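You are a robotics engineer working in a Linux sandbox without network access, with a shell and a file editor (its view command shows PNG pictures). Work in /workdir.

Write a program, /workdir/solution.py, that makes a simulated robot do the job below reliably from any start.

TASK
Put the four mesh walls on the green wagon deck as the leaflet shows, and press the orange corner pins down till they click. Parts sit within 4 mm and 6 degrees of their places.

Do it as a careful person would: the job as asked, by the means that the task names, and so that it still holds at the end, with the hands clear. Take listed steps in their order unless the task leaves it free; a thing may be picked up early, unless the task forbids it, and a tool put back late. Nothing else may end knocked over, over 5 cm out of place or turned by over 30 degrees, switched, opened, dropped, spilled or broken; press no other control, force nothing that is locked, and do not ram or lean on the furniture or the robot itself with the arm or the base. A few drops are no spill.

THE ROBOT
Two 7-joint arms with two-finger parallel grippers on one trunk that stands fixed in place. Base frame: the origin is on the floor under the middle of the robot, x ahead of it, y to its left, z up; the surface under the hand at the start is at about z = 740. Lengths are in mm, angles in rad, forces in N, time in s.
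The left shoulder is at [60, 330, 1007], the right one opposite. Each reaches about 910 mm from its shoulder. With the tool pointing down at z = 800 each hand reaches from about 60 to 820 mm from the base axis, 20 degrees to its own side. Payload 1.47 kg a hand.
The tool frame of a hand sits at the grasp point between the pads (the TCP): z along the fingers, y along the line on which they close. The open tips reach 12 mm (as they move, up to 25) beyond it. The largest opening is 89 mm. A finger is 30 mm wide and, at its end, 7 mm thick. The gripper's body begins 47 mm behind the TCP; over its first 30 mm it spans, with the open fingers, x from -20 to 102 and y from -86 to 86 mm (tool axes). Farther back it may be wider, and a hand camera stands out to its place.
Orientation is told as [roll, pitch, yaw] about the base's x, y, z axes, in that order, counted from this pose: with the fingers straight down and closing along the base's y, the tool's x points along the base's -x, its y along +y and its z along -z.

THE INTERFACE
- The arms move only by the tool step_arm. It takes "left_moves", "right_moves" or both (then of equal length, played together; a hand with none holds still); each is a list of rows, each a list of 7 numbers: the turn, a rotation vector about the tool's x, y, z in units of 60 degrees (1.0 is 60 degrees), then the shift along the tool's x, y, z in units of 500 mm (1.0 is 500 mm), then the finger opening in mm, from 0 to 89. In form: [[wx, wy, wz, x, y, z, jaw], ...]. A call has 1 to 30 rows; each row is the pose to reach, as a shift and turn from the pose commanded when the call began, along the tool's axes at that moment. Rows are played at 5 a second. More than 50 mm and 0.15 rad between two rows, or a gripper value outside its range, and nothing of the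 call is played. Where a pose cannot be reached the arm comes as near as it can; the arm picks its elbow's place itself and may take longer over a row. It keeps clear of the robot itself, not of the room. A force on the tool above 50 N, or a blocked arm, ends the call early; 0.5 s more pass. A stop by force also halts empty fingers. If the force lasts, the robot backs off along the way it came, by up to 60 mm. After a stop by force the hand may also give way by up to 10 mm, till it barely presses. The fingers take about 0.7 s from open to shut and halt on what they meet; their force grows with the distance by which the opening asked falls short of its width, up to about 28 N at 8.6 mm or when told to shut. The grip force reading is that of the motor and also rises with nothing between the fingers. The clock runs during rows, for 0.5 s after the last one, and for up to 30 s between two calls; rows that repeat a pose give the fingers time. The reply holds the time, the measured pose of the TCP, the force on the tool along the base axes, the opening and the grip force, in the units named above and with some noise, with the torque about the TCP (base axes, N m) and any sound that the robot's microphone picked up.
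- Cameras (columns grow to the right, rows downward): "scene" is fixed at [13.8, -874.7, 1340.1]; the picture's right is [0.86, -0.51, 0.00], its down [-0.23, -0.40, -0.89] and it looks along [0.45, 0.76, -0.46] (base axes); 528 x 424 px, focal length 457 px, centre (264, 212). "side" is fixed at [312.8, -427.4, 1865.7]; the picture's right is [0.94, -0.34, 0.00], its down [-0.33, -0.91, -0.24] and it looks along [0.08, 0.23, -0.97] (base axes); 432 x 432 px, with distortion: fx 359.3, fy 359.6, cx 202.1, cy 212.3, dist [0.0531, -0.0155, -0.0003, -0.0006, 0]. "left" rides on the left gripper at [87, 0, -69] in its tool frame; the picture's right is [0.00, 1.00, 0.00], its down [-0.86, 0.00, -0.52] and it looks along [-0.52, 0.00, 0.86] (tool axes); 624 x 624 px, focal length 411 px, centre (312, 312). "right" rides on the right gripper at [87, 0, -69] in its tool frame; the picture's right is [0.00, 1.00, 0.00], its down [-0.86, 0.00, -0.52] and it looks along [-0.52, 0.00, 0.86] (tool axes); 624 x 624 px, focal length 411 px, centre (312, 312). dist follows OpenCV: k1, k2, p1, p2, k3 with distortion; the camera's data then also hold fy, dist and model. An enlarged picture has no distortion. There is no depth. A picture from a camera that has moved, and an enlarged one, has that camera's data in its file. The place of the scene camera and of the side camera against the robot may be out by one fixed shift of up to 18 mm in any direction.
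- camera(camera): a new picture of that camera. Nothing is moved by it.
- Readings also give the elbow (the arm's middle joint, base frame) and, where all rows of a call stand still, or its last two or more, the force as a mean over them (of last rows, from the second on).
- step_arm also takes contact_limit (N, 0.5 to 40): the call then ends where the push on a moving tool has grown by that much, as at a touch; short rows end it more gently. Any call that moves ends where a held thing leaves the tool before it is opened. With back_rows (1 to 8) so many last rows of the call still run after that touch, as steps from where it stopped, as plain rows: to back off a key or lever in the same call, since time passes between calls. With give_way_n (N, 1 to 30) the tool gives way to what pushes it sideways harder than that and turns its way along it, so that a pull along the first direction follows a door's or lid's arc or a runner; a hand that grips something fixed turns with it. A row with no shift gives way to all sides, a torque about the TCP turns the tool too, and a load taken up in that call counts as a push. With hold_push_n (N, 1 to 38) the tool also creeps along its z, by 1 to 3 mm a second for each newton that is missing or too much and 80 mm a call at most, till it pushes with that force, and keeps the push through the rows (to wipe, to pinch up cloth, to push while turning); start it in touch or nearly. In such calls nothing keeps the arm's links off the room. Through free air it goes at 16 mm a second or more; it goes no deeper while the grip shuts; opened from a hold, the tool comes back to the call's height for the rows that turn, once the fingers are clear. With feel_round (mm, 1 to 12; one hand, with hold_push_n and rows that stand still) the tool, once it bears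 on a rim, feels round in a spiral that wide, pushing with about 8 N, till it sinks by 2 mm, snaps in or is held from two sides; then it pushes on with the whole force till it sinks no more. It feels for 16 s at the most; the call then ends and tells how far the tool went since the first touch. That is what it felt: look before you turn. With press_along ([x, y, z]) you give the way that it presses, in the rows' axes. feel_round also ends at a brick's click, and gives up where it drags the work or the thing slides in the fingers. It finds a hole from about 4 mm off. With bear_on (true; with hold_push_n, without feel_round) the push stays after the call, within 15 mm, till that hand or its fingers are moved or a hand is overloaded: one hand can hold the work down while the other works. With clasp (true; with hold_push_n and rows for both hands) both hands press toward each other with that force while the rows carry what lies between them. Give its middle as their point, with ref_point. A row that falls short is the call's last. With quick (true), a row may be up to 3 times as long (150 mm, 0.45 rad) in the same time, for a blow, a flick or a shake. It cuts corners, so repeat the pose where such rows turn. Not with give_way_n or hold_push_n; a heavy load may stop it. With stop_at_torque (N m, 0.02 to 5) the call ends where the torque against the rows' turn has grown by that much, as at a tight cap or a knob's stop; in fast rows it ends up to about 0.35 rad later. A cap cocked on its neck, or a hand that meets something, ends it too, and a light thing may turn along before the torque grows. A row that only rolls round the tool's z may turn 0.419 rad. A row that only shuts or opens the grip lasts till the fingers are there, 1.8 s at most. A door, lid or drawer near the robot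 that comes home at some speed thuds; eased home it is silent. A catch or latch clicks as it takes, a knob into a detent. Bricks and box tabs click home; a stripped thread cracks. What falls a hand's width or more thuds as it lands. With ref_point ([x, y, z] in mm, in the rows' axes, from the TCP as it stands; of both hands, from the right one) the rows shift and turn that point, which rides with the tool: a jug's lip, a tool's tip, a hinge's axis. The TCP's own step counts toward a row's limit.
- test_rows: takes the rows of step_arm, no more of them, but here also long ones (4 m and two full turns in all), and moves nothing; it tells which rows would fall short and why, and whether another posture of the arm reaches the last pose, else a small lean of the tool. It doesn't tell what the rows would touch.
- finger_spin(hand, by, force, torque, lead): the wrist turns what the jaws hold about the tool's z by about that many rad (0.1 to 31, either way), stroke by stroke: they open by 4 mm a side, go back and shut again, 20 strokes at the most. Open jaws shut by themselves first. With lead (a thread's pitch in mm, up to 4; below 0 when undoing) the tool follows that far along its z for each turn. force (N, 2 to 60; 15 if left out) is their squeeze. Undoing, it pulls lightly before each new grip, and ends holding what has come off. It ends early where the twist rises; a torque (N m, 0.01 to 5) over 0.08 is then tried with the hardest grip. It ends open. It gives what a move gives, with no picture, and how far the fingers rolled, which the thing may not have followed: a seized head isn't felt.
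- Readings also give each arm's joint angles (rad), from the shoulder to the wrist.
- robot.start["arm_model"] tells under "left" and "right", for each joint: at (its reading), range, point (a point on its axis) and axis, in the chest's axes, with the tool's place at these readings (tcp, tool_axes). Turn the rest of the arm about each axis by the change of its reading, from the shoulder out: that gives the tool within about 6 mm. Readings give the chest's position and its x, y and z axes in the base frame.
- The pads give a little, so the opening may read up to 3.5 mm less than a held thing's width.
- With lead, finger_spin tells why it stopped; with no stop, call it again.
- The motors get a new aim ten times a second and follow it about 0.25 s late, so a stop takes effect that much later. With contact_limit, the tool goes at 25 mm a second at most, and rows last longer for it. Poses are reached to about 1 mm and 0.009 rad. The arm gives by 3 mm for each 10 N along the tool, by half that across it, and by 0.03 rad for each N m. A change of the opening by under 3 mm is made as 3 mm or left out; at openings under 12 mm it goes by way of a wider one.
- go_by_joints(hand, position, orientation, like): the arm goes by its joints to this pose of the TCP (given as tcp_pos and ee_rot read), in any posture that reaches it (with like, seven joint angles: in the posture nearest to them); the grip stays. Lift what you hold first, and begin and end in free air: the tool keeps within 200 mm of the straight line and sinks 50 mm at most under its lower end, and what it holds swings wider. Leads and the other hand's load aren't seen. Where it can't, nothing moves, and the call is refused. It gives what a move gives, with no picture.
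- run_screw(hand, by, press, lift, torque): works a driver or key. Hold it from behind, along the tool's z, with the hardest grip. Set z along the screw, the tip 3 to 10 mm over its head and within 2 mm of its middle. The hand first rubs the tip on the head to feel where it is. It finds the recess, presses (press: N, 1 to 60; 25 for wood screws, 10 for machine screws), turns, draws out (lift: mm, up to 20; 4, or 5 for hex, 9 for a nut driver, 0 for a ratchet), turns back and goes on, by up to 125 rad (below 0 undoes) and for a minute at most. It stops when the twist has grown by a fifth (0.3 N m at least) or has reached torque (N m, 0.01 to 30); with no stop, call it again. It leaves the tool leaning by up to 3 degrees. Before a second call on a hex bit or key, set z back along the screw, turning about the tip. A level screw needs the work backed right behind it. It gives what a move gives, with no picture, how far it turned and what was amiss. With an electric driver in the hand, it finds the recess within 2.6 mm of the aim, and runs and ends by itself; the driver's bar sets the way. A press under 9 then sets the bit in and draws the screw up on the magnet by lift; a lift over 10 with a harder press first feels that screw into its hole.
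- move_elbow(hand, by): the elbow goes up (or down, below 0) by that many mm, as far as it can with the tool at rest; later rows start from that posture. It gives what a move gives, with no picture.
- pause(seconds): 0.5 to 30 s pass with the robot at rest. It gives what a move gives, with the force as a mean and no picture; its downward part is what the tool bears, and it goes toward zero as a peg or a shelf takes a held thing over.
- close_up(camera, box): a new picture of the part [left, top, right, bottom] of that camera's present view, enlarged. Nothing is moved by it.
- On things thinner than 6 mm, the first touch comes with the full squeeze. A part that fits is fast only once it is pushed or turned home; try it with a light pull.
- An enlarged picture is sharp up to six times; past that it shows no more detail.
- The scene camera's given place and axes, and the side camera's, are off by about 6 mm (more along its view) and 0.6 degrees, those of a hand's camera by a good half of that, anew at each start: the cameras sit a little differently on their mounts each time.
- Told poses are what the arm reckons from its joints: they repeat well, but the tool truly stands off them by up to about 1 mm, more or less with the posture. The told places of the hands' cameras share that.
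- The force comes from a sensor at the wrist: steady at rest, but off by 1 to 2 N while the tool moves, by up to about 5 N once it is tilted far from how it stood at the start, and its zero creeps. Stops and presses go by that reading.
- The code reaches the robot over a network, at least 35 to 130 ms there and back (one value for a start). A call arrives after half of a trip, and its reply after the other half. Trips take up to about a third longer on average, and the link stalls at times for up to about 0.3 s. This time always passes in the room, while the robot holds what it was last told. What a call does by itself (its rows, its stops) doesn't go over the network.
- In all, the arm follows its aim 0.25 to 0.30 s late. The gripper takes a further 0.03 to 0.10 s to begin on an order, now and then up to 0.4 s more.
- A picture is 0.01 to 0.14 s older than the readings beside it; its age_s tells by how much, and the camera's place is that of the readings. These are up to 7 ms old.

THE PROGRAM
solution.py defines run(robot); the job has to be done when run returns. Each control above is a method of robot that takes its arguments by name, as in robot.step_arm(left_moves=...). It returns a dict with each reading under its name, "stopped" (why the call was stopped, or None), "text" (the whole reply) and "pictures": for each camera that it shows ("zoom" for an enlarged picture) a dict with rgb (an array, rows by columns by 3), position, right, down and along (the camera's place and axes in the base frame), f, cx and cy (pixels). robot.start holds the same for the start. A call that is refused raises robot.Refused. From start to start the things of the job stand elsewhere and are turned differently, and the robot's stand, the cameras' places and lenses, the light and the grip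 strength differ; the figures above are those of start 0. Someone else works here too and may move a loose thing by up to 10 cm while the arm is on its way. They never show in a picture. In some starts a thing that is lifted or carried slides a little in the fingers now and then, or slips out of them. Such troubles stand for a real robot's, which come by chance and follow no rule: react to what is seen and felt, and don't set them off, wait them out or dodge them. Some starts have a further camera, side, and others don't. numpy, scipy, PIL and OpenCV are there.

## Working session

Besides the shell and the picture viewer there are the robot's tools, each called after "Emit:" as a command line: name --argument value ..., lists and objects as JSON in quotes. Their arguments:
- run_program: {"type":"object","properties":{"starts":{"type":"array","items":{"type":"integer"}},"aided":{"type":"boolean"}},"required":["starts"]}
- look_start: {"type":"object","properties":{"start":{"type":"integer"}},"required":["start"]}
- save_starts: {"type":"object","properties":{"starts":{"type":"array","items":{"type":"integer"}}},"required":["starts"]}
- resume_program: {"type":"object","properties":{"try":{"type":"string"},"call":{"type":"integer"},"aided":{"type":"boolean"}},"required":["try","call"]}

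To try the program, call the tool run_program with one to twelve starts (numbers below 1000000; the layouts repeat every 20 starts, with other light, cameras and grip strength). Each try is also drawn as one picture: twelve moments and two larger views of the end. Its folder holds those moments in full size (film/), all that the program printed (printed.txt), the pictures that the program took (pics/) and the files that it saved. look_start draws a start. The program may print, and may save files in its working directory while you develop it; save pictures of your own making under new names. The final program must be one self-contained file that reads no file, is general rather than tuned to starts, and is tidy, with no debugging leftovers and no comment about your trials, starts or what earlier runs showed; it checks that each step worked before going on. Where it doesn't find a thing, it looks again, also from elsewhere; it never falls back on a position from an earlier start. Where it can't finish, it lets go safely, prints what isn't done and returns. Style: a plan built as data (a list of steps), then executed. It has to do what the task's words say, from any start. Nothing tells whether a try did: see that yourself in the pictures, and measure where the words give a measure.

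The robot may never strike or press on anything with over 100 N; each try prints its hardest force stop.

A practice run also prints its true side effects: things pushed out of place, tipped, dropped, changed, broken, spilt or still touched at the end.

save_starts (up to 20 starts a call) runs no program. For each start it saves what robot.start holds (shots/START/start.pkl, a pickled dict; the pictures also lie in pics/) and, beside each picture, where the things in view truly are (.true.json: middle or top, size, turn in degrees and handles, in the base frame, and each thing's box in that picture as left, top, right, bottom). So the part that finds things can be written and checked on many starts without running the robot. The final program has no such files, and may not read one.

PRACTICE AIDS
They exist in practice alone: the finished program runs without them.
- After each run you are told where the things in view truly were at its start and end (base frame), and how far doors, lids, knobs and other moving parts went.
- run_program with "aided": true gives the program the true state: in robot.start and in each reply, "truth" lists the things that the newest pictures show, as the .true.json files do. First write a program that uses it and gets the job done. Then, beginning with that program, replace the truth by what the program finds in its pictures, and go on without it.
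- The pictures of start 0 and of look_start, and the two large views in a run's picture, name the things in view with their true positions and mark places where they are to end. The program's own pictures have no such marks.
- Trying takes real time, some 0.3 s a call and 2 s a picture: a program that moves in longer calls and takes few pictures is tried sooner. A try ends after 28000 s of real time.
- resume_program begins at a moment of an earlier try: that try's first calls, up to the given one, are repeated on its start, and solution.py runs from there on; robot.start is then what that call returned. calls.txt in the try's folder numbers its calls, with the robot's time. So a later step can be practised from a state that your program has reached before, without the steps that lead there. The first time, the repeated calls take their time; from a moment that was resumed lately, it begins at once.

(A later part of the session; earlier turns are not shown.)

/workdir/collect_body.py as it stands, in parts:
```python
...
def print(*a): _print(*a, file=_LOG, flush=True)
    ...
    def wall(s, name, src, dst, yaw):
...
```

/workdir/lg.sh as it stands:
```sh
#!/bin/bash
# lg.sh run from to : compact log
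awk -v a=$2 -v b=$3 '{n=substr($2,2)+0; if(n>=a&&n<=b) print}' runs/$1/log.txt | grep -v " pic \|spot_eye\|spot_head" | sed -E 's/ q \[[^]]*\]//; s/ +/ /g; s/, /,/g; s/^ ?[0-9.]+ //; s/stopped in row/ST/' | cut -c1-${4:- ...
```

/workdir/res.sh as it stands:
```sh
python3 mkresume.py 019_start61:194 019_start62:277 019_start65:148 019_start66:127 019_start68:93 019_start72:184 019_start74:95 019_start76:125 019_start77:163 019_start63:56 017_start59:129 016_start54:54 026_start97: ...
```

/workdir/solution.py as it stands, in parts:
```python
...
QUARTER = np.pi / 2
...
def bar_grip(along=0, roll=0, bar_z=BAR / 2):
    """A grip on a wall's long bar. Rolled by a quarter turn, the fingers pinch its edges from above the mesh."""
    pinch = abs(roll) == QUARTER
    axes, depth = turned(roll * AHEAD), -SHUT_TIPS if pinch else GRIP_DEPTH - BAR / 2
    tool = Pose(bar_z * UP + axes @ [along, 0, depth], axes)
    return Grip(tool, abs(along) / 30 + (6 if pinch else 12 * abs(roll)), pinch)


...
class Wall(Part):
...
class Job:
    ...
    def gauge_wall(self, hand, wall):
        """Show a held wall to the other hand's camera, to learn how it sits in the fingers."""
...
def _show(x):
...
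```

View /workdir/runs/055_start6/film.png

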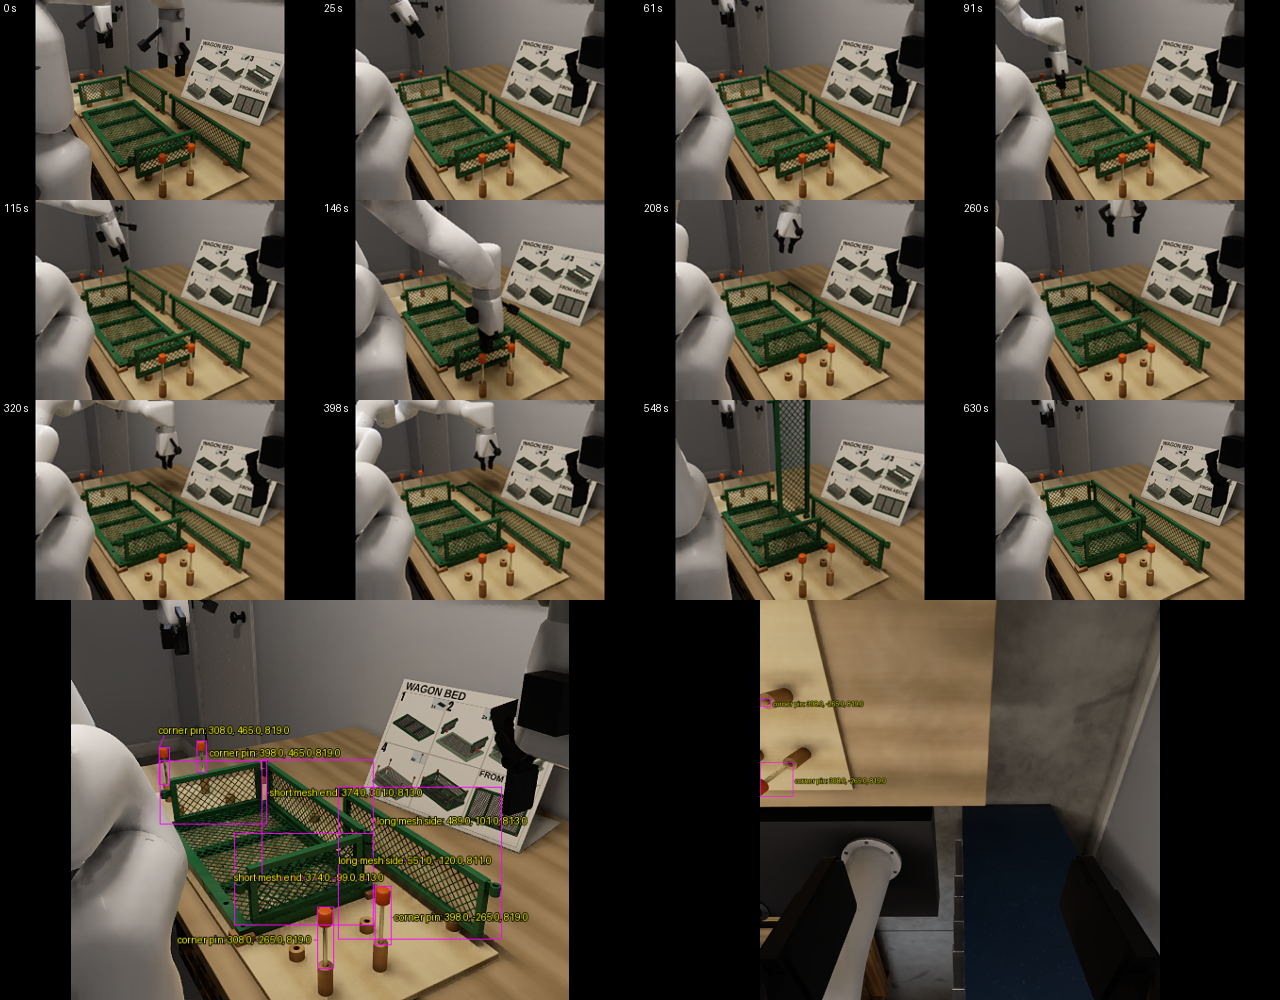

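```bash
cd /workdir && for r in 055_start0 055_start5 055_start2 049_start63; do echo == $r; n=$(grep -n "choose_grip.*24.0" runs/$r/log.txt | head -1 | cut -d: -f1); tail -n +$n runs/$r/log.txt | grep -v " pic \|w 8[89]\|climb" | sed -E 's/ q \[[^]]*\]//; s/ +/ /g; s/, /,/g' | awk '/choose_grip/{print} /changed/{f=1} f{print} /gauge_wall/{exit}' | cut -c1-170; done; ls runs/055_start6/pics | sed -n 1,200p | grep left.png | tr '\n' ' '
```

```text
== 055_start0
 265.1 #175 choose_grip (.,.,WP([0.5,0.0,-13.5] [0.0,0.0,0.0])) -> (Grip(P([0.0,24.0,94.0] [90.0,0.0,0.0])),P([744.1,121.6,749.4] [91.5,-0.1,-90.0]))
 274.9 #179 step l [650. 121. 772.4] [-0.028,0.004,1.571] F [-0.3,-0.3,0.5] T [0.04,0.0,-0.01] w 31.5 stopped in row 6 (left hand): the force on the tool changed 
 277.6 #180 step l [649.9 121. 772.8] [-0.026,0.003,1.571] F [1.1,0.4,0.8] T [-0.04,-0.06,-0.07] w 12.0 
 277.6 #180 grasp (.,P([649.6,121.6,771.0] [-178.5,-0.1,-90.0]),12,32,8) -> None
 279.6 #181 step l [649.6 120.2 801.2] [-0.028,0.0,1.571] F [0.1,-0.2,-4.3] T [0.04,0.2,0.0] w 12.0 
 282.5 #182 step l [ 649.7 121.1 1041.4] [-0.03,0.005,1.571] F [0.2,-0.2,-4.2] T [0.02,0.2,0.0] w 12.3 
 287.0 #183 step l [ 419.2 50.4 1069.2] [0.0,0.0,3.137] F [0.1,0.1,-4.4] T [-0.17,0.02,0.0] w 12.3 
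 288.1 #184 step l [ 420.8 51.1 1069.8] [0.0,-0.002,-3.137] F [0.3,0.0,-4.3] T [-0.17,0.04,0.0] w 12.3 
 297.9 #192 fit_wall ((.,.,.,.),.,[419.94,95.1,1044.02],[9]) -> P([419.5,140.8,1019.8] [-76.3,-0.5,-179.8])
 303.2 #193 gauge_wall (.,.,WP([-0.8,-89.7,50.0] [-103.7,-0.4,0.0])) -> None
== 055_start5
 307.6 #211 choose_grip (.,.,WP([0.1,0.0,-14.1] [0.0,0.0,0.0])) -> (Grip(P([0.0,-24.0,94.0] [-90.0,0.0,0.0])),P([742.3,-119.1,749.6] [-91.9,-0.1,90.1]))
 320.8 #219 step r [ 647.4 -119.6 772. ] [0.037,0.004,-1.569] F [-0.5,-0.1,0.6] T [0.04,-0.03,0.01] w 32.4 stopped in row 5 (right hand): the force on the tool changed
 322.6 #220 step r [ 648. -119.8 772.7] [0.037,0.004,-1.569] F [0.3,-1.1,2.1] T [0.19,0.02,0.14] w 12.1 
 322.6 #220 grasp (.,P([647.5,-119.3,770.6] [178.1,-0.1,90.1]),12,32,8) -> None
 324.4 #221 step r [ 647.4 -119.9 802.1] [0.03,0.005,-1.569] F [-0.2,-0.2,-4.3] T [0.03,0.15,0.0] w 12.1 
 326.6 #222 step r [ 647.2 -118.6 1040.1] [0.03,0.005,-1.569] F [-0.1,-0.2,-4.3] T [0.03,0.16,0.0] w 12.1 
 329.9 #223 step r [ 419.6 -48.3 1069.6] [0.0,0.002,3.142] F [-0.2,0.0,-4.0] T [0.22,-0.02,-0.04] w 12.5 
 330.9 #224 step r [ 420.5 -50.9 1069.5] [0.0,0.003,3.14] F [-0.1,-0.1,-4.3] T [0.2,-0.01,0.0] w 12.5 
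 340.5 #232 fit_wall ((.,.,.,.),.,[420.95,-94.9,1043.19],[9]) -> P([421.4,-143.5,1025.9] [-79.6,0.6,-0.3])
 345.6 #233 gauge_wall (.,.,WP([0.9,92.6,43.6] [100.4,-0.7,0.3])) -> None
== 055_start2
 276.6 #191 choose_grip (.,.,WP([0.3,0.0,-14.0] [0.0,0.0,0.0])) -> (Grip(P([0.0,24.0,94.0] [90.0,0.0,0.0])),P([501.3,-214.3,772.6] [89.8,-0.0,86.2]))
 289.6 #199 step r [ 595.1 -220.4 798.1] [-0.002,0.0,-1.639] F [0.6,0.0,0.5] T [0.0,0.1,0.0] w 31.6 stopped in row 5 (right hand): the force on the tool changed
 291.4 #200 step r [ 594.8 -220.2 798.4] [-0.002,0.0,-1.639] F [-0.6,0.4,1.4] T [0.0,0.07,-0.01] w 12.1 
 291.4 #200 grasp (.,P([595.1,-220.6,796.9] [179.8,-0.0,86.2]),12,32,8) -> None
 293.1 #201 step r [ 595. -220.5 827.8] [0.004,0.0,-1.639] F [0.3,0.4,-3.9] T [-0.07,-0.12,-0.01] w 12.1 
 295.1 #202 step r [ 595. -220.6 1040.7] [0.004,0.0,-1.639] F [0.3,0.1,-3.7] T [-0.03,-0.13,0.0] w 12.1 
 298.2 #203 step r [ 420.2 -50.2 1069.3] [-0.002,-0.005,-3.133] F [-0.1,0.1,-4.2] T [-0.19,0.01,0.0] w 12.1 
 299.1 #204 step r [ 419.8 -50. 1070.7] [0.0,0.003,-3.141] F [0.5,0.1,-4.1] T [-0.2,0.09,0.0] w 12.1 
 307.8 #212 fit_wall ((.,.,.,.),.,[419.42,-6.0,1044.95],[9]) -> P([418.6,40.9,1022.4] [-77.8,0.2,-179.8])
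 312.4 #213 gauge_wall (.,.,WP([-1.3,-90.9,48.3] [-102.2,0.0,-0.2])) -> None
== 049_start63
 148.4 #44 choose_grip (.,.,WNone) -> (Grip(P([0.0,-24.0,6.0] [-90.0,0.0,0.0])),P([369.8,73.1,782.0] [-91.6,0.1,0.2]))
 157.5 #49 step l [369.9 79.5 806.7] [0.023,-0.002,-3.137] F [-0.9,0.0,2.9] T [0.11,0.0,0.02] w 32.4 stopped in row 6 (left hand): the force on the tool changed 
 159.3 #50 step l [370.2 79.7 807.1] [0.023,0.0,-3.137] F [1.4,0.9,2.5] T [0.11,0.19,-0.09] w 12.0 
 159.3 #50 grasp (.,P([369.9,79.8,805.9] [178.4,0.1,0.2]),12,32,8) -> None
 161.1 #51 step l [370. 80.1 836.3] [0.023,0.0,-3.135] F [0.1,-0.2,-2.7] T [-0.07,0.01,0.01] w 12.0 
 163.1 #52 step l [ 369.8 80.9 1039.6] [0.023,0.0,-3.135] F [-0.1,-0.5,-2.3] T [-0.03,-0.04,0.0] w 12.0 
 164.7 #53 step l [ 420.8 49.5 1070.6] [0.004,-0.003,3.14] F [-0.2,-0.4,-2.3] T [-0.06,-0.04,0.01] w 12.0 
 165.7 #54 step l [ 420.2 49.5 1070.1] [-0.002,-0.002,3.14] F [0.3,-0.4,-2.2] T [-0.08,0.03,0.01] w 12.0 
 174.8 #62 fit_wall ((.,.,.,.),.,[419.93,93.55,1044.74],[9]) -> P([417.8,44.3,1042.8] [-90.4,0.5,-0.2])
 179.8 #63 gauge_wall (.,.,WP([-2.4,6.0,27.3] [89.5,-0.4,-0.0])) -> None
000_left.png 008_left.png 010_left.png 012_left.png 015_left.png 017_left.png 020_left.png 022_left.png 025_left.png 061_left.png 143_left.png 161_left.png 163_left.png 165_left.png 168_left.png 170_left.png 172_left.png 174_left.png 176_left.png 179_left.png 181_left.png 183_left.png 185_left.png 188_left.png 190_left.png 192_left.png 194_left.png 196_left.png 198_left.png 201_left.png 213_left.png 215_left.png 217_left.png 219_left.png 222_left.png 224_left.png 226_left.png 228_left.png 230_left.png 233_left.png 245_left.png 247_left.png 249_left.png 251_left.png 253_left.png 255_left.png 258_left.png 260_left.png 262_left.png 264_left.png 277_left.png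 279_left.png 281_left.png 284_left.png 286_left.png 288_left.png 290_left.png 292_left.png 294_left.png 296_left.png 307_left.png 309_left.png 311_left.png 
```

```bash
cd /workdir && sed -i 's/ "\$@"/ 055_start6:127 055_start0:133 055_start5:169 "$@"/' res.sh && ./lg.sh 055_start0 130 134 | cut -c1-90;  ./lg.sh 055_start5 166 170 | cut -c1-90; sh res.sh && cat >> solution.py <<'E'
_top = 'TOPORBOT'
Wall.grips = [bar_grip(a, r, z) for a in range(-60, 61, 5) for r in (-QUARTER, QUARTER) for z in ((6,) if _top == 'top' else (94,))]
ATTEMPTS = 3
def _regrip(self, hand, wall):
    self.gauge_wall(hand, wall); print("held", hand.width, _show(wall.in_hand)); raise SystemExit
Job.regrip_wall = _regrip
E
cp solution.py v/pinch.py; sed 's/TOPORBOT/bot/' v/pinch.py > solution.py
```

```text
#130 step l [619.5 121.6 978.5] [0.075,0.002,1.574] F [0.5,0.0,-4.6] T [0.0,0.05,-0.01] w 
#131 step l [619. 121.8 978.8] [0.075,0.003,1.574] F [0.4,0.0,-0.5] T [0.0,0.05,0.0] w 16.
#132 step l [619. 121.8 978.8] [0.075,0.003,1.574] F [0.5,-0.1,-0.4] T [0.0,0.07,0.0] w 35
#133 step l [ 618.6 122.2 1002.6] [0.075,0.003,1.574] F [0.5,-0.1,-0.3] T [0.01,0.07,-0.01
#134 step l [ 615.6 382. 1000.4] [0.003,0.302,1.834] F [0.5,-0.1,-0.4] T [0.0,0.05,-0.03] 
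#166 step r [ 624.2 -120.9 962.4] [-0.194,0.0,-1.569] F [-0.2,-0.4,-4.6] T [0.04,-0.05,0.0
#167 step r [ 624.5 -120.5 963.4] [-0.192,0.0,-1.571] F [-0.4,0.0,-0.2] T [0.01,-0.05,0.01
#168 step r [ 624.5 -120.5 963.4] [-0.192,0.0,-1.571] F [-0.3,0.0,-0.2] T [0.01,-0.04,0.01
#169 step r [ 624.2 -120.4 1002.9] [-0.192,0.0,-1.569] F [0.0,0.1,0.0] T [-0.01,0.0,0.02] 
#170 step r [ 569.9 -383.4 999.6] [0.004,0.304,-1.571] F [-0.1,0.0,0.0] T [0.0,-0.02,0.0] 
```

Emit:
resume_program --try "055_start6" --call 127

```text
start 6: the program ran to its end; ended at 367 s after 111 calls; force stops 0; side effects: wg side is still touched; picture: runs/056_start6/film.png
truly, at the start (base frame, mm): short mesh end middle [369.0, 385.0, 811.0], turned 0.0 degrees; long mesh side middle [551.0, 320.0, 811.0], turned -90.0 degrees; short mesh end middle [369.0, -185.0, 811.0], turned 0.0 degrees; long mesh side middle [551.0, -120.0, 811.0], turned -90.0 degrees; corner pin middle [308.0, 465.0, 819.0], turned -90.0 degrees; corner pin middle [398.0, 465.0, 819.0], turned -90.0 degrees; corner pin middle [308.0, -265.0, 819.0], turned -90.0 degrees; corner pin middle [398.0, -265.0, 819.0], turned -90.0 degrees; wagon deck middle [374.0, 100.0, 762.0], turned -90.0 degrees; wagon bed kit board middle [403.0, 100.0, 768.0], turned -90.0 degrees
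truly, at the end (base frame, mm): short mesh end middle [368.0, 292.0, 824.0], turned -2.0 degrees; long mesh side middle [421.0, 84.0, 1037.0], turned 0.0 degrees; short mesh end middle [375.0, -99.0, 813.0], turned 0.0 degrees; long mesh side middle [551.0, -120.0, 811.0], turned -90.0 degrees; corner pin middle [308.0, 465.0, 819.0], turned -90.0 degrees; corner pin middle [398.0, 465.0, 819.0], turned -90.0 degrees; corner pin middle [308.0, -265.0, 819.0], turned -90.0 degrees; corner pin middle [398.0, -265.0, 819.0], turned -90.0 degrees; wagon deck middle [374.0, 100.0, 762.0], turned -90.0 degrees; wagon bed kit board middle [403.0, 100.0, 768.0], turned -90.0 degrees
the far long side: it slipped out of the fingers
held 12.1 P([0.8, -92.7, 42.2] [-99.6, -0.1, 0.3])
```

```bash
cd /workdir && sed 's/TOPORBOT/top/' v/pinch.py > solution.py
```

```text
(no output)
```

Emit:
resume_program --try "055_start5" --call 169

```text
start 5: the program ran to its end; ended at 412 s after 115 calls; force stops 0; side effects: none; picture: runs/057_start5/film.png
truly, at the start (base frame, mm): short mesh end middle [419.0, 385.0, 811.0], turned 0.0 degrees; long mesh side middle [601.0, 320.0, 811.0], turned -90.0 degrees; short mesh end middle [419.0, -185.0, 811.0], turned 0.0 degrees; long mesh side middle [601.0, -120.0, 811.0], turned -90.0 degrees; corner pin middle [358.0, 465.0, 819.0], turned -90.0 degrees; corner pin middle [448.0, 465.0, 819.0], turned -90.0 degrees; corner pin middle [358.0, -265.0, 819.0], turned -90.0 degrees; corner pin middle [448.0, -265.0, 819.0], turned -90.0 degrees; wagon deck middle [424.0, 100.0, 762.0], turned -90.0 degrees; wagon bed kit board middle [453.0, 100.0, 768.0], turned -90.0 degrees
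truly, at the end (base frame, mm): short mesh end middle [424.0, 300.0, 813.0], turned 0.0 degrees; long mesh side middle [539.0, 101.0, 813.0], turned -90.0 degrees; short mesh end middle [424.0, -100.0, 813.0], turned 0.0 degrees; long mesh side middle [663.0, -110.0, 765.0], turned -96.0 degrees; corner pin middle [358.0, 465.0, 819.0], turned -90.0 degrees; corner pin middle [448.0, 465.0, 819.0], turned -90.0 degrees; corner pin middle [358.0, -265.0, 819.0], turned -90.0 degrees; corner pin middle [448.0, -265.0, 819.0], turned -90.0 degrees
the near long side: it slipped out of the fingers
the near long side: the right hand cannot get to its place
the near long side: the right hand cannot get to its place
the near long side False 412.5 115
```

```bash
cd /workdir && for r in 056_start6 057_start5; do ./lg.sh $r 0 394 170 | grep -v "w 8[89]\|truth\|go_b\|climb\|fit_deck\|pinpoint\|w 3[12]\.. $"; done
```

```text
#1 step l [ 573.7 320.9 1002.3] [0.178,0.005,1.566] F [0.2,0.3,0.1] T [-0.04,0.03,0.01] w 56.2 
#1 STEP the far long side
#5 sight (WNone,.,P([549.1,320.6,871.7] [180.0,0.0,90.0])) -> None
#23 fit_wall ([9],.,[549.09,320.56,821.72],[9]) -> P([696.1,320.3,746.0] [89.7,0.3,-89.7])
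#41 fit_wall ([9],.,[646.09,320.05,746.33],[9]) -> P([695.8,320.1,748.2] [-90.6,0.1,90.2])
#43 choose_grip (.,.,WNone) -> (Grip(P([0.0,24.0,94.0] [90.0,0.0,0.0])),P([695.8,320.1,748.2] [90.6,-0.1,-89.8]))
#48 step l [601.5 319.9 772.7] [-0.011,0.003,1.581] F [-0.4,-0.4,1.2] T [0.08,0.02,0.0] w 32.0 ST 5 (left hand): the force on the tool changed 
#49 step l [601.7 319.9 773.1] [-0.011,0.003,1.578] F [0.7,-0.1,0.9] T [0.16,0.01,-0.06] w 12.1 
#49 grasp (.,P([601.5,319.8,771.2] [-179.4,-0.1,-89.8]),12,32,8) -> None
#50 step l [600.9 319.4 801.8] [-0.009,0.0,1.581] F [0.1,-0.2,-4.5] T [0.03,0.22,-0.01] w 12.1 
#51 step l [ 600.6 320. 1040.2] [-0.009,0.0,1.581] F [0.2,-0.3,-3.9] T [0.05,0.22,0.0] w 12.1 
#52 step l [ 534.4 222.3 1050.9] [-0.009,0.005,2.149] F [1.0,0.0,0.2] T [0.01,0.16,0.01] w 0.0 ST 5 (left hand): the held thing left the tool; heard: thud
#52 gauge_wall (.,.,WP([0.3,-94.0,25.9] [-90.0,0.0,0.0])) TROUBLE it slipped out of the fingers
#53 step l [ 534.5 222.2 1051.1] [-0.007,0.005,2.147] F [0.5,-0.1,0.0] T [0.03,0.09,0.01] w 19.9 
#71 fit_wall ([9],.,[645.76,319.87,747.66],[9]) -> P([608.2,258.2,753.9] [-73.4,-2.1,113.0])
#89 fit_wall ([9],.,[564.25,239.07,768.15],[9]) -> P([608.2,258.3,753.7] [73.5,1.9,-67.1])
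#91 choose_grip (.,.,WP([0.3,-94.0,25.9] [-90.0,0.0,0.0])) -> (Grip(P([0.0,24.0,94.0] [90.0,0.0,0.0])),P([608.2,258.3,753.7] [73.5,1.9,-67.1]))
#97 step l [533.3 224.5 804.3] [0.286,-0.035,1.967] F [0.2,0.1,1.0] T [-0.04,0.08,0.01] w 31.6 ST 5 (left hand): the force on the tool changed 
#98 step l [532.7 224.4 804.9] [0.29,-0.037,1.965] F [-2.2,-0.6,2.3] T [0.13,0.13,0.04] w 12.1 
#98 grasp (.,P([532.0,224.4,803.3] [163.5,1.9,-67.1]),12,32,8) -> None
#99 step l [532.4 224.1 834.5] [0.284,-0.033,1.969] F [0.3,0.3,-4.3] T [-0.09,0.19,0.0] w 12.1 
#100 step l [ 532.3 224.3 1039. ] [0.284,-0.033,1.969] F [0.4,0.2,-4.3] T [-0.07,0.2,0.0] w 12.1 
#101 step l [ 420.4 50.3 1070.5] [0.002,0.002,3.138] F [0.3,0.3,-3.9] T [-0.14,0.07,0.04] w 12.1 
#102 step l [ 420.4 49.4 1070.2] [-0.003,-0.002,-3.136] F [0.4,-0.2,-3.8] T [-0.14,0.07,0.0] w 12.1 
#110 fit_wall ((.,.,.,.),.,[419.82,93.47,1044.75],[9]) -> P([420.6,142.2,1028.3] [80.5,0.2,0.0])
#111 gauge_wall (.,.,WP([0.8,-92.7,42.2] [-99.6,-0.1,0.3])) -> None
#1 step r [ 623.9 -120.7 1002.6] [-0.192,0.0,-1.569] F [0.0,-0.1,0.0] T [0.01,0.0,0.01] w 56.2 
#1 STEP the near long side
#5 sight (WNone,.,P([599.4,-119.9,872.5] [180.0,0.0,90.0])) -> None
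#23 fit_wall ([9],.,[599.37,-119.85,822.54],[9]) -> P([742.6,-119.5,747.8] [-91.2,-0.2,90.1])
#24 SHORT right P([768.0,54.3,1070.7] [180.0,-17.2,30.0]) by [-84. -1. -0.] [-0. 0. -0.]
#41 fit_wall ([9],.,[692.63,-119.53,746.83],[9]) -> P([742.3,-119.2,749.6] [91.3,0.1,-89.9])
#43 choose_grip (.,.,WNone) -> (Grip(P([-15.0,-24.0,6.0] [-90.0,0.0,0.0])),P([742.3,-119.2,749.6] [-91.3,-0.1,90.1]))
#47 step r [ 736.1 -135.6 774.2] [0.019,0.0,-1.569] F [-0.4,-0.1,0.5] T [0.0,-0.03,0.01] w 32.0 ST 5 (right hand): the force on the tool changed
#48 step r [ 736. -135.6 774.7] [0.019,0.0,-1.569] F [-0.6,0.0,1.0] T [-0.06,-0.14,-0.05] w 12.1 
#48 grasp (.,P([735.8,-134.3,773.5] [178.7,-0.1,90.1]),12,32,8) -> None
#49 step r [ 735.9 -135.6 803.3] [0.024,-0.002,-1.569] F [-0.3,-0.2,-4.2] T [-0.04,-0.24,0.01] w 12.1 
#50 step r [ 736.1 -136.4 953.1] [0.033,0.002,-1.569] F [0.0,-0.3,-4.0] T [-0.02,-0.18,0.0] w 12.1 
#51 step r [ 691. -124.6 969.2] [0.028,0.009,-1.782] F [-0.1,-0.3,0.0] T [0.06,-0.01,0.0] w 0.0 ST 2 (right hand): the held thing left the tool; heard: thud
#51 gauge_wall (.,.,WP([16.4,6.0,25.3] [90.0,0.0,0.0])) TROUBLE it slipped out of the fingers
#52 step r [ 690.7 -124.4 968.8] [0.026,0.007,-1.782] F [-0.2,-0.1,-0.1] T [0.02,-0.02,0.0] w 19.9 
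#53 step r [ 690.8 -125.2 1002.2] [0.026,0.007,-1.784] F [0.0,-0.2,0.0] T [0.03,-0.02,0.01] w 19.9 
#54 SHORT right P([767.8,54.5,1070.7] [180.0,-17.2,30.0]) by [ -59. -138. -53.] [ 0.19 -0.11 -0.63]
#71 fit_wall ([9],.,[692.35,-119.26,748.54],[9]) -> P([718.0,-115.0,747.0] [-71.7,-0.2,84.2])
#73 choose_grip (.,.,WP([16.4,6.0,25.3] [90.0,0.0,0.0])) -> (Grip(P([-60.0,-24.0,6.0] [-90.0,0.0,0.0])),P([718.0,-115.0,747.0] [-71.7,-0.2,84.2]))
#74 SHORT right P([754.3,-179.6,894.8] [-161.7,-0.2,84.2]) by [-100. 79. 54.] [ 0.01 0.07 -0.02]
#75 SHORT right P([732.5,-177.1,828.4] [-161.7,-0.2,84.2]) by [-74. 71. 111.] [ 0. 0.07 -0.02]
#81 grasp (.,P([713.8,-175.0,771.4] [-161.7,-0.2,84.2]),12,32,8) TROUBLE the right hand cannot get to its place
#82 step r [ 690.8 -154.5 826.3] [-0.281,0.021,-1.674] F [-0.3,0.0,0.0] T [0.01,-0.06,0.01] w 51.5 
#83 step r [ 689.4 -154.8 840. ] [-0.281,0.021,-1.676] F [-0.6,0.0,0.1] T [0.01,-0.1,0.0] w 51.5 
#100 SHORT right P([766.5,49.2,1070.7] [180.0,-17.2,30.0]) by [-86. 8. -0.] [ 0. -0. 0.]
#101 fit_wall ([9],.,[670.79,-110.25,762.63],[9]) -> P([718.0,-114.8,746.8] [72.0,0.2,-95.8])
#103 choose_grip (.,.,WP([16.4,6.0,25.3] [90.0,0.0,0.0])) -> (Grip(P([-40.0,-24.0,6.0] [-90.0,0.0,0.0])),P([718.0,-114.8,746.8] [-72.0,-0.2,84.2]))
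#104 SHORT right P([755.6,-159.4,894.9] [-162.0,-0.2,84.2]) by [-107. 77. 53.] [ 0. 0.07 -0.02]
#105 SHORT right P([734.1,-157.0,828.3] [-162.0,-0.2,84.2]) by [-82. 70. 111.] [ 0. 0.07 -0.02]
#111 grasp (.,P([715.6,-154.9,771.3] [-162.0,-0.2,84.2]),12,32,8) TROUBLE the right hand cannot get to its place
#112 step r [ 682.5 -129. 844. ] [-0.274,0.01,-1.656] F [-0.3,0.0,0.2] T [0.0,-0.07,0.01] w 51.9 
#113 step r [ 681.2 -129.7 853.6] [-0.274,0.01,-1.656] F [-0.2,-0.1,0.0] T [0.01,-0.04,0.01] w 51.9 
#113 carry_out (.,the near long side) -> False
#114 step r [ 679. -129.9 865.2] [-0.274,0.01,-1.656] F [-0.3,-0.3,-0.1] T [0.05,-0.05,-0.01] w 51.9 
```

```bash
cd /workdir && wc -l core.py && sed -n 1,420p core.py
```

```text
1282 core.py
"""Stand the four mesh walls on the wagon deck and lock them with the four corner pins.

The hand cameras find the deck by its holes, the walls by their eyes and the pins by their heads.
The job is then planned as a list of steps; each step looks, acts and looks again until its part
is seen in its place. A part that falls is searched for and picked up as it lies. Lengths are
in mm, angles in rad and forces in N; points are in the base frame unless told otherwise.
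"""
from contextlib import suppress
from dataclasses import dataclass
from itertools import product

import cv2
import numpy as np
from scipy import ndimage
from scipy.optimize import least_squares
from scipy.signal import fftconvolve
from scipy.spatial import cKDTree
from scipy.spatial.transform import Rotation

AHEAD, LEFT, UP = np.eye(3)
QUARTER = np.pi / 2

# The robot. Places are the left arm's; the right arm's are mirrored.
TABLE_Z = 740
SHOULDER, SHOULDER_BERTH = np.array([60.0, 330.0, 1007.0]), 190
WRIST, WRIST_REACH = np.array([0.0, 0.0, -298.0]), (250, 700)
CAMERA_PLACE = np.array([87.0, 0.0, -69.0])
CAMERA_AXES = np.array([[0, 1, 0], [-0.856, 0, -0.517], [-0.517, 0, 0.856]]).T
CAMERA_FOCAL, CAMERA_SIZE = 411, 624
SHUT_TIPS = 24
PARK = np.array([380.0, 520.0, 1100.0])
EASY_POSTURE = [-0.5, -0.4, 0.0, 2.1, 0.0, 1.43, -0.5]

# The room that a hand takes on its way in, as blocks of (least x, most x, most y, most z) in the tool's frame.
HAND_BLOCKS = np.array([(-15, 15, 23, 24), (-15, 15, 30, 0), (-13, 13, 52, -25), (-13, 13, 70, -42),
                        (-28, 28, 52, -45), (0, 108, 13, -65), (-56, 38, 40, -82)])
HAND_CORNERS = [(x, side * y, z) for *span, y, z in HAND_BLOCKS for x in span for side in (-1, 1)]

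# The kit. The deck's own frame lies in the middle of its top face, with y along the long sides.
DECK_ABOVE_TABLE, DECK_ABOVE_BOARD = 32, 20
CORNERS = [(x, y, 0) for x in (-115, 115) for y in (-200, 200)]
PEG_HOLES = [(i * x, j * y, 0) for x, y in ((115, 130), (62.5, 200)) for i in (-1, 1) for j in (-1, 1)]
HOLES = np.array(CORNERS + PEG_HOLES, float)
HOLE_RADII = [3.5] * len(CORNERS) + [4.5] * len(PEG_HOLES)
DECK_BARS = ([((x - 12, -212, -20), (x + 12, 212, 2)) for x in (-115, 115)]
             + [((-125, y - 12, -20), (125, y + 12, 2)) for y in (-200, -70, 70, 200)])
WALL_HEIGHT, BAR = 100, 12
PEG_LENGTH, PEG_RADIUS = 17, 3.5
EYE_HEIGHT, EYE_RADII = 18, (5.0, 7.4)
PIN_LENGTH, SHAFT_WIDTH, HEAD_WIDTH, HEAD_HEIGHT = 134, 6, 20, 22
HEAD_SEEN_BELOW_TOP = 9
HOLDER_RADIUS, PIN_HOLDER_HEIGHT = 11, 45
LEAN_IN_HOLE = 0.2

# The way of working. Heights are counted from the deck.
GRIP_DEPTH, GRIP_OPENING = 14, 32
CARRY_HEIGHT, TURNING_HEIGHT, LOOK_HEIGHT = 268, 390, 320
SHOWING_PLACE = np.array([420.0, 50.0, 1070.0])
PASSING_PLACE = np.array([360.0, -130.0, 1110.0])
FEELING_PATTERN = [(0, 0), (0, 0), (2.5, 0), (-2.5, 0), (1.2, 2.2), (-1.2, -2.2), (-1.2, 2.2), (1.2, -2.2),
                   (5, 0), (-5, 0)]
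PRESS_FORCE = 36
ATTEMPTS = 10

# Camera stations of the left hand as (place, heading, lean).
DECK_SEARCH = [((400, 30, 1170), 0, 0.45), ((400, 250, 1170), 0, 0.45), ((560, 120, 1130), 0, 0.45),
               ((420, 150, 1170), 0, 0.0)]
SURVEY_FROM_DECK = [((-20, 30, 360), 0, 0.45), ((130, 0, 320), 0, 0.0), ((40, -60, 400), -QUARTER, 0.0),
                    ((150, 290, 390), 0, 0.0), ((70, 340, 400), 0, 0.45), ((60, 230, 390), QUARTER, 0.0),
                    ((-10, 130, 320), QUARTER, 0.25)]


class Trouble(Exception):
    """Something did not go as planned; the text says what."""


# ---------------------------------------------------------------- geometry

def unit(vectors):
    return vectors / np.linalg.norm(vectors, axis=-1, keepdims=True)


def distance(points, point):
    return np.linalg.norm(points - point, axis=-1)


def turned(rotation_vector):
    return Rotation.from_rotvec(rotation_vector).as_matrix()


def level_direction(heading):
    return np.array([np.cos(heading), np.sin(heading), 0.0])


def facing(heading, lean=0.0):
    """Tool axes with the fingers down and the camera towards heading, leaning out that way."""
    return turned(heading * UP) @ np.diag([1.0, -1.0, -1.0]) @ turned([0, lean, 0])


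def upright_along(line, towards):
    """Axes with z down and x level along a line, in the sense nearer to towards."""
    return facing(np.arctan2(line[1], line[0]) + np.pi * (line @ towards < 0))


def level_grid(middle, half, step):
    ticks = np.arange(-half, half + step / 2, step)
    x, y = np.meshgrid(ticks, ticks, indexing="ij")
    return middle + np.stack([x, y, 0 * x], axis=-1)


def box_points(least, most, counts=(2, 2, 2)):
    """Points spread evenly through a box; its corners unless more are asked for."""
    return np.array(list(product(*map(np.linspace, least, most, counts))))


def beyond(values, margin):
    """The values, each brought nearer to zero by a margin."""
    return values - np.clip(values, -margin, margin)


def peak(values):
    return np.unravel_index(values.argmax(), values.shape)


def cross_rays(rays):
    """The point nearest to some (origin, direction) rays, and by how much the worst one misses it."""
    across = [np.eye(3) - np.outer(direction, direction) for _, direction in rays]
    point = np.linalg.lstsq(sum(across), sum(a @ ray[0] for a, ray in zip(across, rays)), rcond=None)[0]
    return point, max(np.linalg.norm(a @ (point - ray[0])) for a, ray in zip(across, rays))


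@dataclass(eq=False)
class Pose:
    """A frame: its place, and its axes as the columns of a matrix."""
    place: np.ndarray
    axes: np.ndarray

    def point(self, own):
        return self.place + np.asarray(own, float) @ self.axes.T

    def own(self, points):
        return (points - self.place) @ self.axes

    def __matmul__(self, inner):
        return Pose(self.point(inner.place), self.axes @ inner.axes)

    def inverse(self):
        return Pose(self.own(0), self.axes.T)

    def moved(self, shift):
        return Pose(self.place + shift, self.axes)

    def at_height(self, z):
        return self.moved((z - self.place[2]) * UP)

    def spun(self, angle):
        return Pose(self.place, self.axes @ turned(angle * UP))


@dataclass(frozen=True)
class WallKind:
    """A wall's measures. Its own frame lies in the middle of its top, with x along it and z down."""
    length: float
    peg_span: float
    eye_span: float
    eye_drop: float

    def eyes(self):
        return np.array([[end * self.eye_span / 2, 0, self.eye_drop] for end in (-1, 1)])

    def pegs(self):
        return np.array([[end * self.peg_span / 2, 0, WALL_HEIGHT + PEG_LENGTH / 2] for end in (-1, 1)])

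    def rods(self):
        """Points along the bars, posts, eyes and pegs, with their rod's direction and half width."""
        post = (self.length - BAR) / 2
        rods = [((-post, 0, z), (post, 0, z), 20, BAR / 2) for z in (BAR / 2, WALL_HEIGHT - BAR / 2)]
        for x, start, length, count, half in ((post, BAR, WALL_HEIGHT - 2 * BAR, 8, BAR / 2),
                                              (self.eye_span / 2, self.eye_drop, EYE_HEIGHT, 4, EYE_RADII[1]),
                                              (self.peg_span / 2, WALL_HEIGHT, PEG_LENGTH, 4, PEG_RADIUS)):
            rods += [((end, 0, start + 2), (end, 0, start + length - 2), count, half) for end in (-x, x)]
        samples = [(point, unit(np.subtract(last, first)), half)
                   for first, last, count, half in rods for point in np.linspace(first, last, count)]
        return [np.array(column) for column in zip(*samples)]

    def standing(self, eyes):
        """The pose of a wall with its eyes at these places: level, unless one end plainly stands higher."""
        line = eyes[1] - eyes[0]
        axes = upright_along(line, AHEAD + LEFT)
        if abs(line[2]) > PEG_LENGTH / 2:
            axes = axes @ turned(np.arctan(line[2] / (line @ axes[:, 0])) * LEFT)
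        return Pose(eyes.mean(axis=0) - self.eye_drop * axes[:, 2], axes)


SHORT_END = WallKind(length=200, peg_span=125, eye_span=230, eye_drop=22)
LONG_SIDE = WallKind(length=370, peg_span=260, eye_span=400, eye_drop=0)
WALL_MIDDLE, WALL_FOOT = WALL_HEIGHT / 2 * UP, WALL_HEIGHT * UP


# ---------------------------------------------------------------- pictures

class View(Pose):
    """A hand camera's picture, with the camera's pose corrected by the error of its mount."""

    def __init__(self, picture, mount):
        self.rgb = np.asarray(picture["rgb"], np.float32)
        self.told_place = np.array(picture["position"], float)
        self.told_axes = np.array([picture[axis] for axis in ("right", "down", "along")], float).T
        self.focal = picture["f"]
        self.middle = np.array([picture["cx"], picture["cy"]]) - 0.5
        self.remount(mount)

    def remount(self, mount):
        self.place = self.told_place + self.told_axes @ mount[:3]
        self.axes = self.told_axes @ turned(mount[3:])

    def pixel(self, points):
        seen = self.own(points)
        return self.middle + self.focal * seen[..., :2] / np.maximum(seen[..., 2:], 1.0)

    def ray(self, pixel):
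        return unit(self.axes @ np.append((pixel - self.middle) / self.focal, 1))

    def on_level(self, pixel, z):
        ray = self.ray(pixel)
        return self.place + ray * (z - self.place[2]) / ray[2]

    def sample(self, image, grid, outside=0.0):
        """An image of this view's size, read where a two-dimensional grid of points shows in it."""
        return cv2.remap(image, self.pixel(grid).astype(np.float32), None, cv2.INTER_LINEAR,
                         borderValue=(outside,) * 3)

    def behind_open_fingers(self):
        rows, columns = np.indices(self.rgb.shape[:2])
        side, down = np.abs(columns - self.middle[0]) / self.focal, (rows - self.middle[1]) / self.focal
        return (down > 0.62) | ((down > 0.12) & (side > 0.28))

    def within(self, boxes):
        """The pixels that some boxes cover, each given by its corners."""
        covered = np.zeros(self.rgb.shape[:2], np.uint8)
        for corners in boxes:
            if self.own(corners)[:, 2].min() > 1:
                cv2.fillConvexPoly(covered, cv2.convexHull(self.pixel(corners).round().astype(np.int32)), 1)
        return covered > 0

    def shade(self):
        """The colours' logarithms, which shadows merely shift; unknown behind the open fingers."""
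        shade = np.log(cv2.GaussianBlur(self.rgb, (0, 0), 0.7) + 12)
        return np.where(self.behind_open_fingers()[..., None], np.nan, shade)


def greenness(rgb):
    red, green, blue = np.moveaxis(rgb, -1, 0)
    return np.clip(((green - np.maximum(red, blue)) / (green + 10) - 0.02) / 0.12, 0, 1)


def orangeness(rgb):
    red, green, blue = np.moveaxis(rgb, -1, 0)
    return (red - 2 * green + blue) / (red + 20) * (red > blue + 10)


def edge_field(view, grid, step):
    """Edges on a grid as complex numbers: twice their direction, and a size that levels off at 1."""
    shade = cv2.GaussianBlur(np.log(view.sample(view.rgb, grid) + 12), (0, 0), 0.28 / step)
    slope = (np.gradient(shade, axis=0) + 1j * np.gradient(shade, axis=1)) / step
    edges = (slope ** 2).sum(axis=-1)
    return edges / (np.abs(edges) + 0.04)


def outline_match(edges, weight, normal):
    """How fully an outline, given by its weight and its normals, shows at each place."""
    kernel = weight * np.exp(-2j * np.angle(normal)) / weight.sum()
    return np.maximum(fftconvolve(edges, kernel[::-1, ::-1], "same").real, 0)


# ---------------------------------------------------------------- finding the deck

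def hole_likeness(view, grid, step):
    """The green paint on a grid, and how much each cell looks like a hole with paint all round."""
    rgb = view.sample(view.rgb, grid)
    paint = np.maximum(rgb[..., 1] - rgb[..., 0], 0)
    soft = cv2.GaussianBlur(paint, (0, 0), 1.0 / step)
    rim = np.array([np.roll(soft, np.round(7 / step * level_direction(angle)[:2]).astype(int), (0, 1))
                    for angle in np.arange(12) * np.pi / 6])
    core = cv2.GaussianBlur(paint, (0, 0), 1.8 / step)
    return paint, (rim.min(axis=0) - core) / (rim.max(axis=0) + 3)


def match_deck(view):
    """The deck whose pattern of holes shows in the view, or None."""
    best_votes, best = 6.5, None
    for z in TABLE_Z + DECK_ABOVE_TABLE + np.array([0, -25, 25]):
        grid = level_grid(view.on_level(view.middle - [0, 60], z), 450, 1.0)
        likeness = hole_likeness(view, grid, 1.0)[1]
        spots = grid[(likeness == ndimage.maximum_filter(likeness, 15)) & (likeness > 0.25)]
        if len(spots) < 7:
            continue
        tree = cKDTree(spots)
        for yaw in np.radians(np.arange(-90, 90)):
            holes = HOLES @ turned(yaw * UP).T
            middles = (spots[:, None] - holes).reshape(-1, 3)
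            misses = tree.query(middles[:, None] + holes, distance_upper_bound=12)[0]
            votes = np.clip(1 - (misses / 12) ** 2, 0, 1).sum(axis=1)
            if votes.max() > best_votes:
                best_votes, best = votes.max(), Pose(middles[votes.argmax()], turned(yaw * UP))
    return best


def spot_hole(view, guess, radius, reach, step=0.3):
    """The pixel of the hole near guess, or None."""
    grid = level_grid(guess, reach + 8, step)
    paint, likeness = hole_likeness(view, grid, step)
    likeness *= distance(grid, guess) < reach
    if likeness.max() < 0.25:
        return None
    middle = grid[peak(likeness)]
    for _ in range(4):
        away = distance(grid, middle)
        rim = np.median(paint[(away > radius + 1.7) & (away < radius + 3.2)])
        bare = np.clip((0.8 - paint / (rim + 0.01)) / 0.6, 0, 1) * (away < radius + 2)
        if not -2.3 < np.sqrt(bare.sum() / np.pi) * step - radius < 1.2:
            return None
        middle = np.tensordot(bare, grid, 2) / bare.sum()
    return view.pixel(middle)


def fit_deck(views, deck, mount, reach, freedom):
    """Fit the deck's pose and the camera's mount to the holes in some views.

    freedom tells how far each of the mount's six numbers and the deck's x, y, z and yaw may be off.
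    Returns the deck, the mount and the number of sightings that agree with them.
    """
    sightings = [(view, index, spot_hole(view, place, HOLE_RADII[index], reach))
                 for view in views for index, place in enumerate(deck.point(HOLES))]
    sightings = [sighting for sighting in sightings if sighting[2] is not None]

    def unpack(scaled):
        change = scaled * freedom
        return Pose(deck.place + change[6:9], turned(change[9] * UP) @ deck.axes), mount + change[:6]

    def misses(scaled):
        new_deck, new_mount = unpack(scaled)
        for view in views:
            view.remount(new_mount)
        holes = new_deck.point(HOLES)
        return np.array([view.pixel(holes[index]) - pixel for view, index, pixel in sightings]).reshape(-1, 2)

    scaled = least_squares(lambda s: np.append(2 * misses(s), s), np.zeros(10), loss="soft_l1").x
    return *unpack(scaled), int((distance(misses(scaled), 0) < 2).sum())


# ---------------------------------------------------------------- finding the parts

def seen_in(views, images, grid):
    """The views' images read on a grid, with nan where a view shows nothing of a point."""
    return np.array([view.sample(image, grid, np.nan) for view, image in zip(views, images)])


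def near_line(points, ends, margin):
    share = np.clip((points - ends[0]) @ (ends[1] - ends[0]) / distance(*ends) ** 2, 0, 1)
    return distance(points[..., :2], (ends[0] + share[..., None] * (ends[1] - ends[0]))[..., :2]) < margin


def find_standing_wall(views, deck, kind, known, step=2.0):
    """The rough pose of a standing wall that lies between none of the known pairs of eyes, or None."""
    top = deck.place + WALL_HEIGHT * UP
    grid = level_grid(top - 0.7 * BAR * UP, 600, step)
    seen = seen_in(views, [np.where(view.behind_open_fingers(), np.nan, greenness(view.rgb)) for view in views], grid)
    solid = np.nan_to_num(seen, nan=1.0).min(axis=0) * (np.isfinite(seen).sum(axis=0) >= 2)
    unclaimed = solid * np.prod([~near_line(grid, ends, BAR) for ends in known], axis=0)
    maps, middle_cell = np.dstack([solid, unclaimed]).astype(np.float32), len(solid) // 2
    cells = np.indices(solid.shape).transpose(1, 2, 0) - middle_cell
    past, beside = round((kind.eye_span / 2 + 20) / step), round(25 / step)
    best_score, best = 0.55, None
    for heading in np.radians(np.arange(-90, 90, 1.5)):
        lookup = (cells @ turned(heading * UP)[:2, :2].T + middle_cell).astype(np.float32)
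        aligned = cv2.remap(maps, lookup[..., 1], lookup[..., 0], cv2.INTER_LINEAR)
        patch, strip = cv2.blur(aligned[..., 0], (5, 7)), cv2.blur(aligned[..., 1], (5, round(kind.length / step)))
        score = strip - 0.2 * sum(np.roll(patch, sense * past, 0) + np.roll(strip, sense * beside, 1)
                                  for sense in (-1, 1))
        if score.max() > best_score:
            best_score = score.max()
            best = Pose(top + np.append((lookup[peak(score)] - middle_cell) * step, 0), facing(heading))
    return best


def find_head(views, near, reach, known):
    """The middle of the plainest orange pin head near a point and outside the known boxes, or None."""
    images = [np.where(view.behind_open_fingers() | view.within(known), np.nan,
                       np.clip((orangeness(view.rgb) - 0.1) / 0.1, 0, 1)) for view in views]
    for half, half_height, step in ((reach, 160, 5.0), (24, 24, 1.0)):
        grid = np.array([level_grid(near + height * UP, half, step)
                         for height in np.arange(-half_height, half_height, step)])
        solid = ndimage.gaussian_filter([np.nansum(seen, axis=0) / np.maximum(np.isfinite(seen).sum(axis=0), 3)
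                                         for seen in (seen_in(views, images, level) for level in grid)], 7 / step)
        near = grid[peak(solid)]
    return near if solid.max() > 0.35 else None


def spot_eye(view, guess, reach, step=0.25):
    """The pixel of the wall's eye near guess, or None."""
    grid = level_grid(guess, reach + 12, step)
    edges = edge_field(view, grid, step)
    offset = level_grid(np.zeros(3), 11, step) @ [1, 1j, 0]
    match = np.max([outline_match(edges, sum(np.exp(-8 * (np.abs(offset) - size * radius) ** 2) / radius
                                             for radius in EYE_RADII), offset)
                    for size in np.geomspace(0.86, 1.3, 18)], axis=0)
    away = distance(grid, guess)
    best = peak((match - 0.005 * away) * (away < reach))
    if match[best] < 0.55:
        return None
    crest = np.maximum(match - 0.85 * match[best], 0) * (distance(grid, grid[best]) < 1)
    return view.pixel(np.tensordot(crest, grid, 2) / crest.sum())


def spot_head(view, guess, reach, step=0.25):
    """The pixel of the pin head near guess, or None."""
    grid = level_grid(guess, reach + HEAD_WIDTH, step)
    orange = cv2.GaussianBlur(orangeness(view.sample(view.rgb, grid)), (0, 0), 0.4 / step)
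    broad = cv2.GaussianBlur(orange, (0, 0), 4 / step)
```

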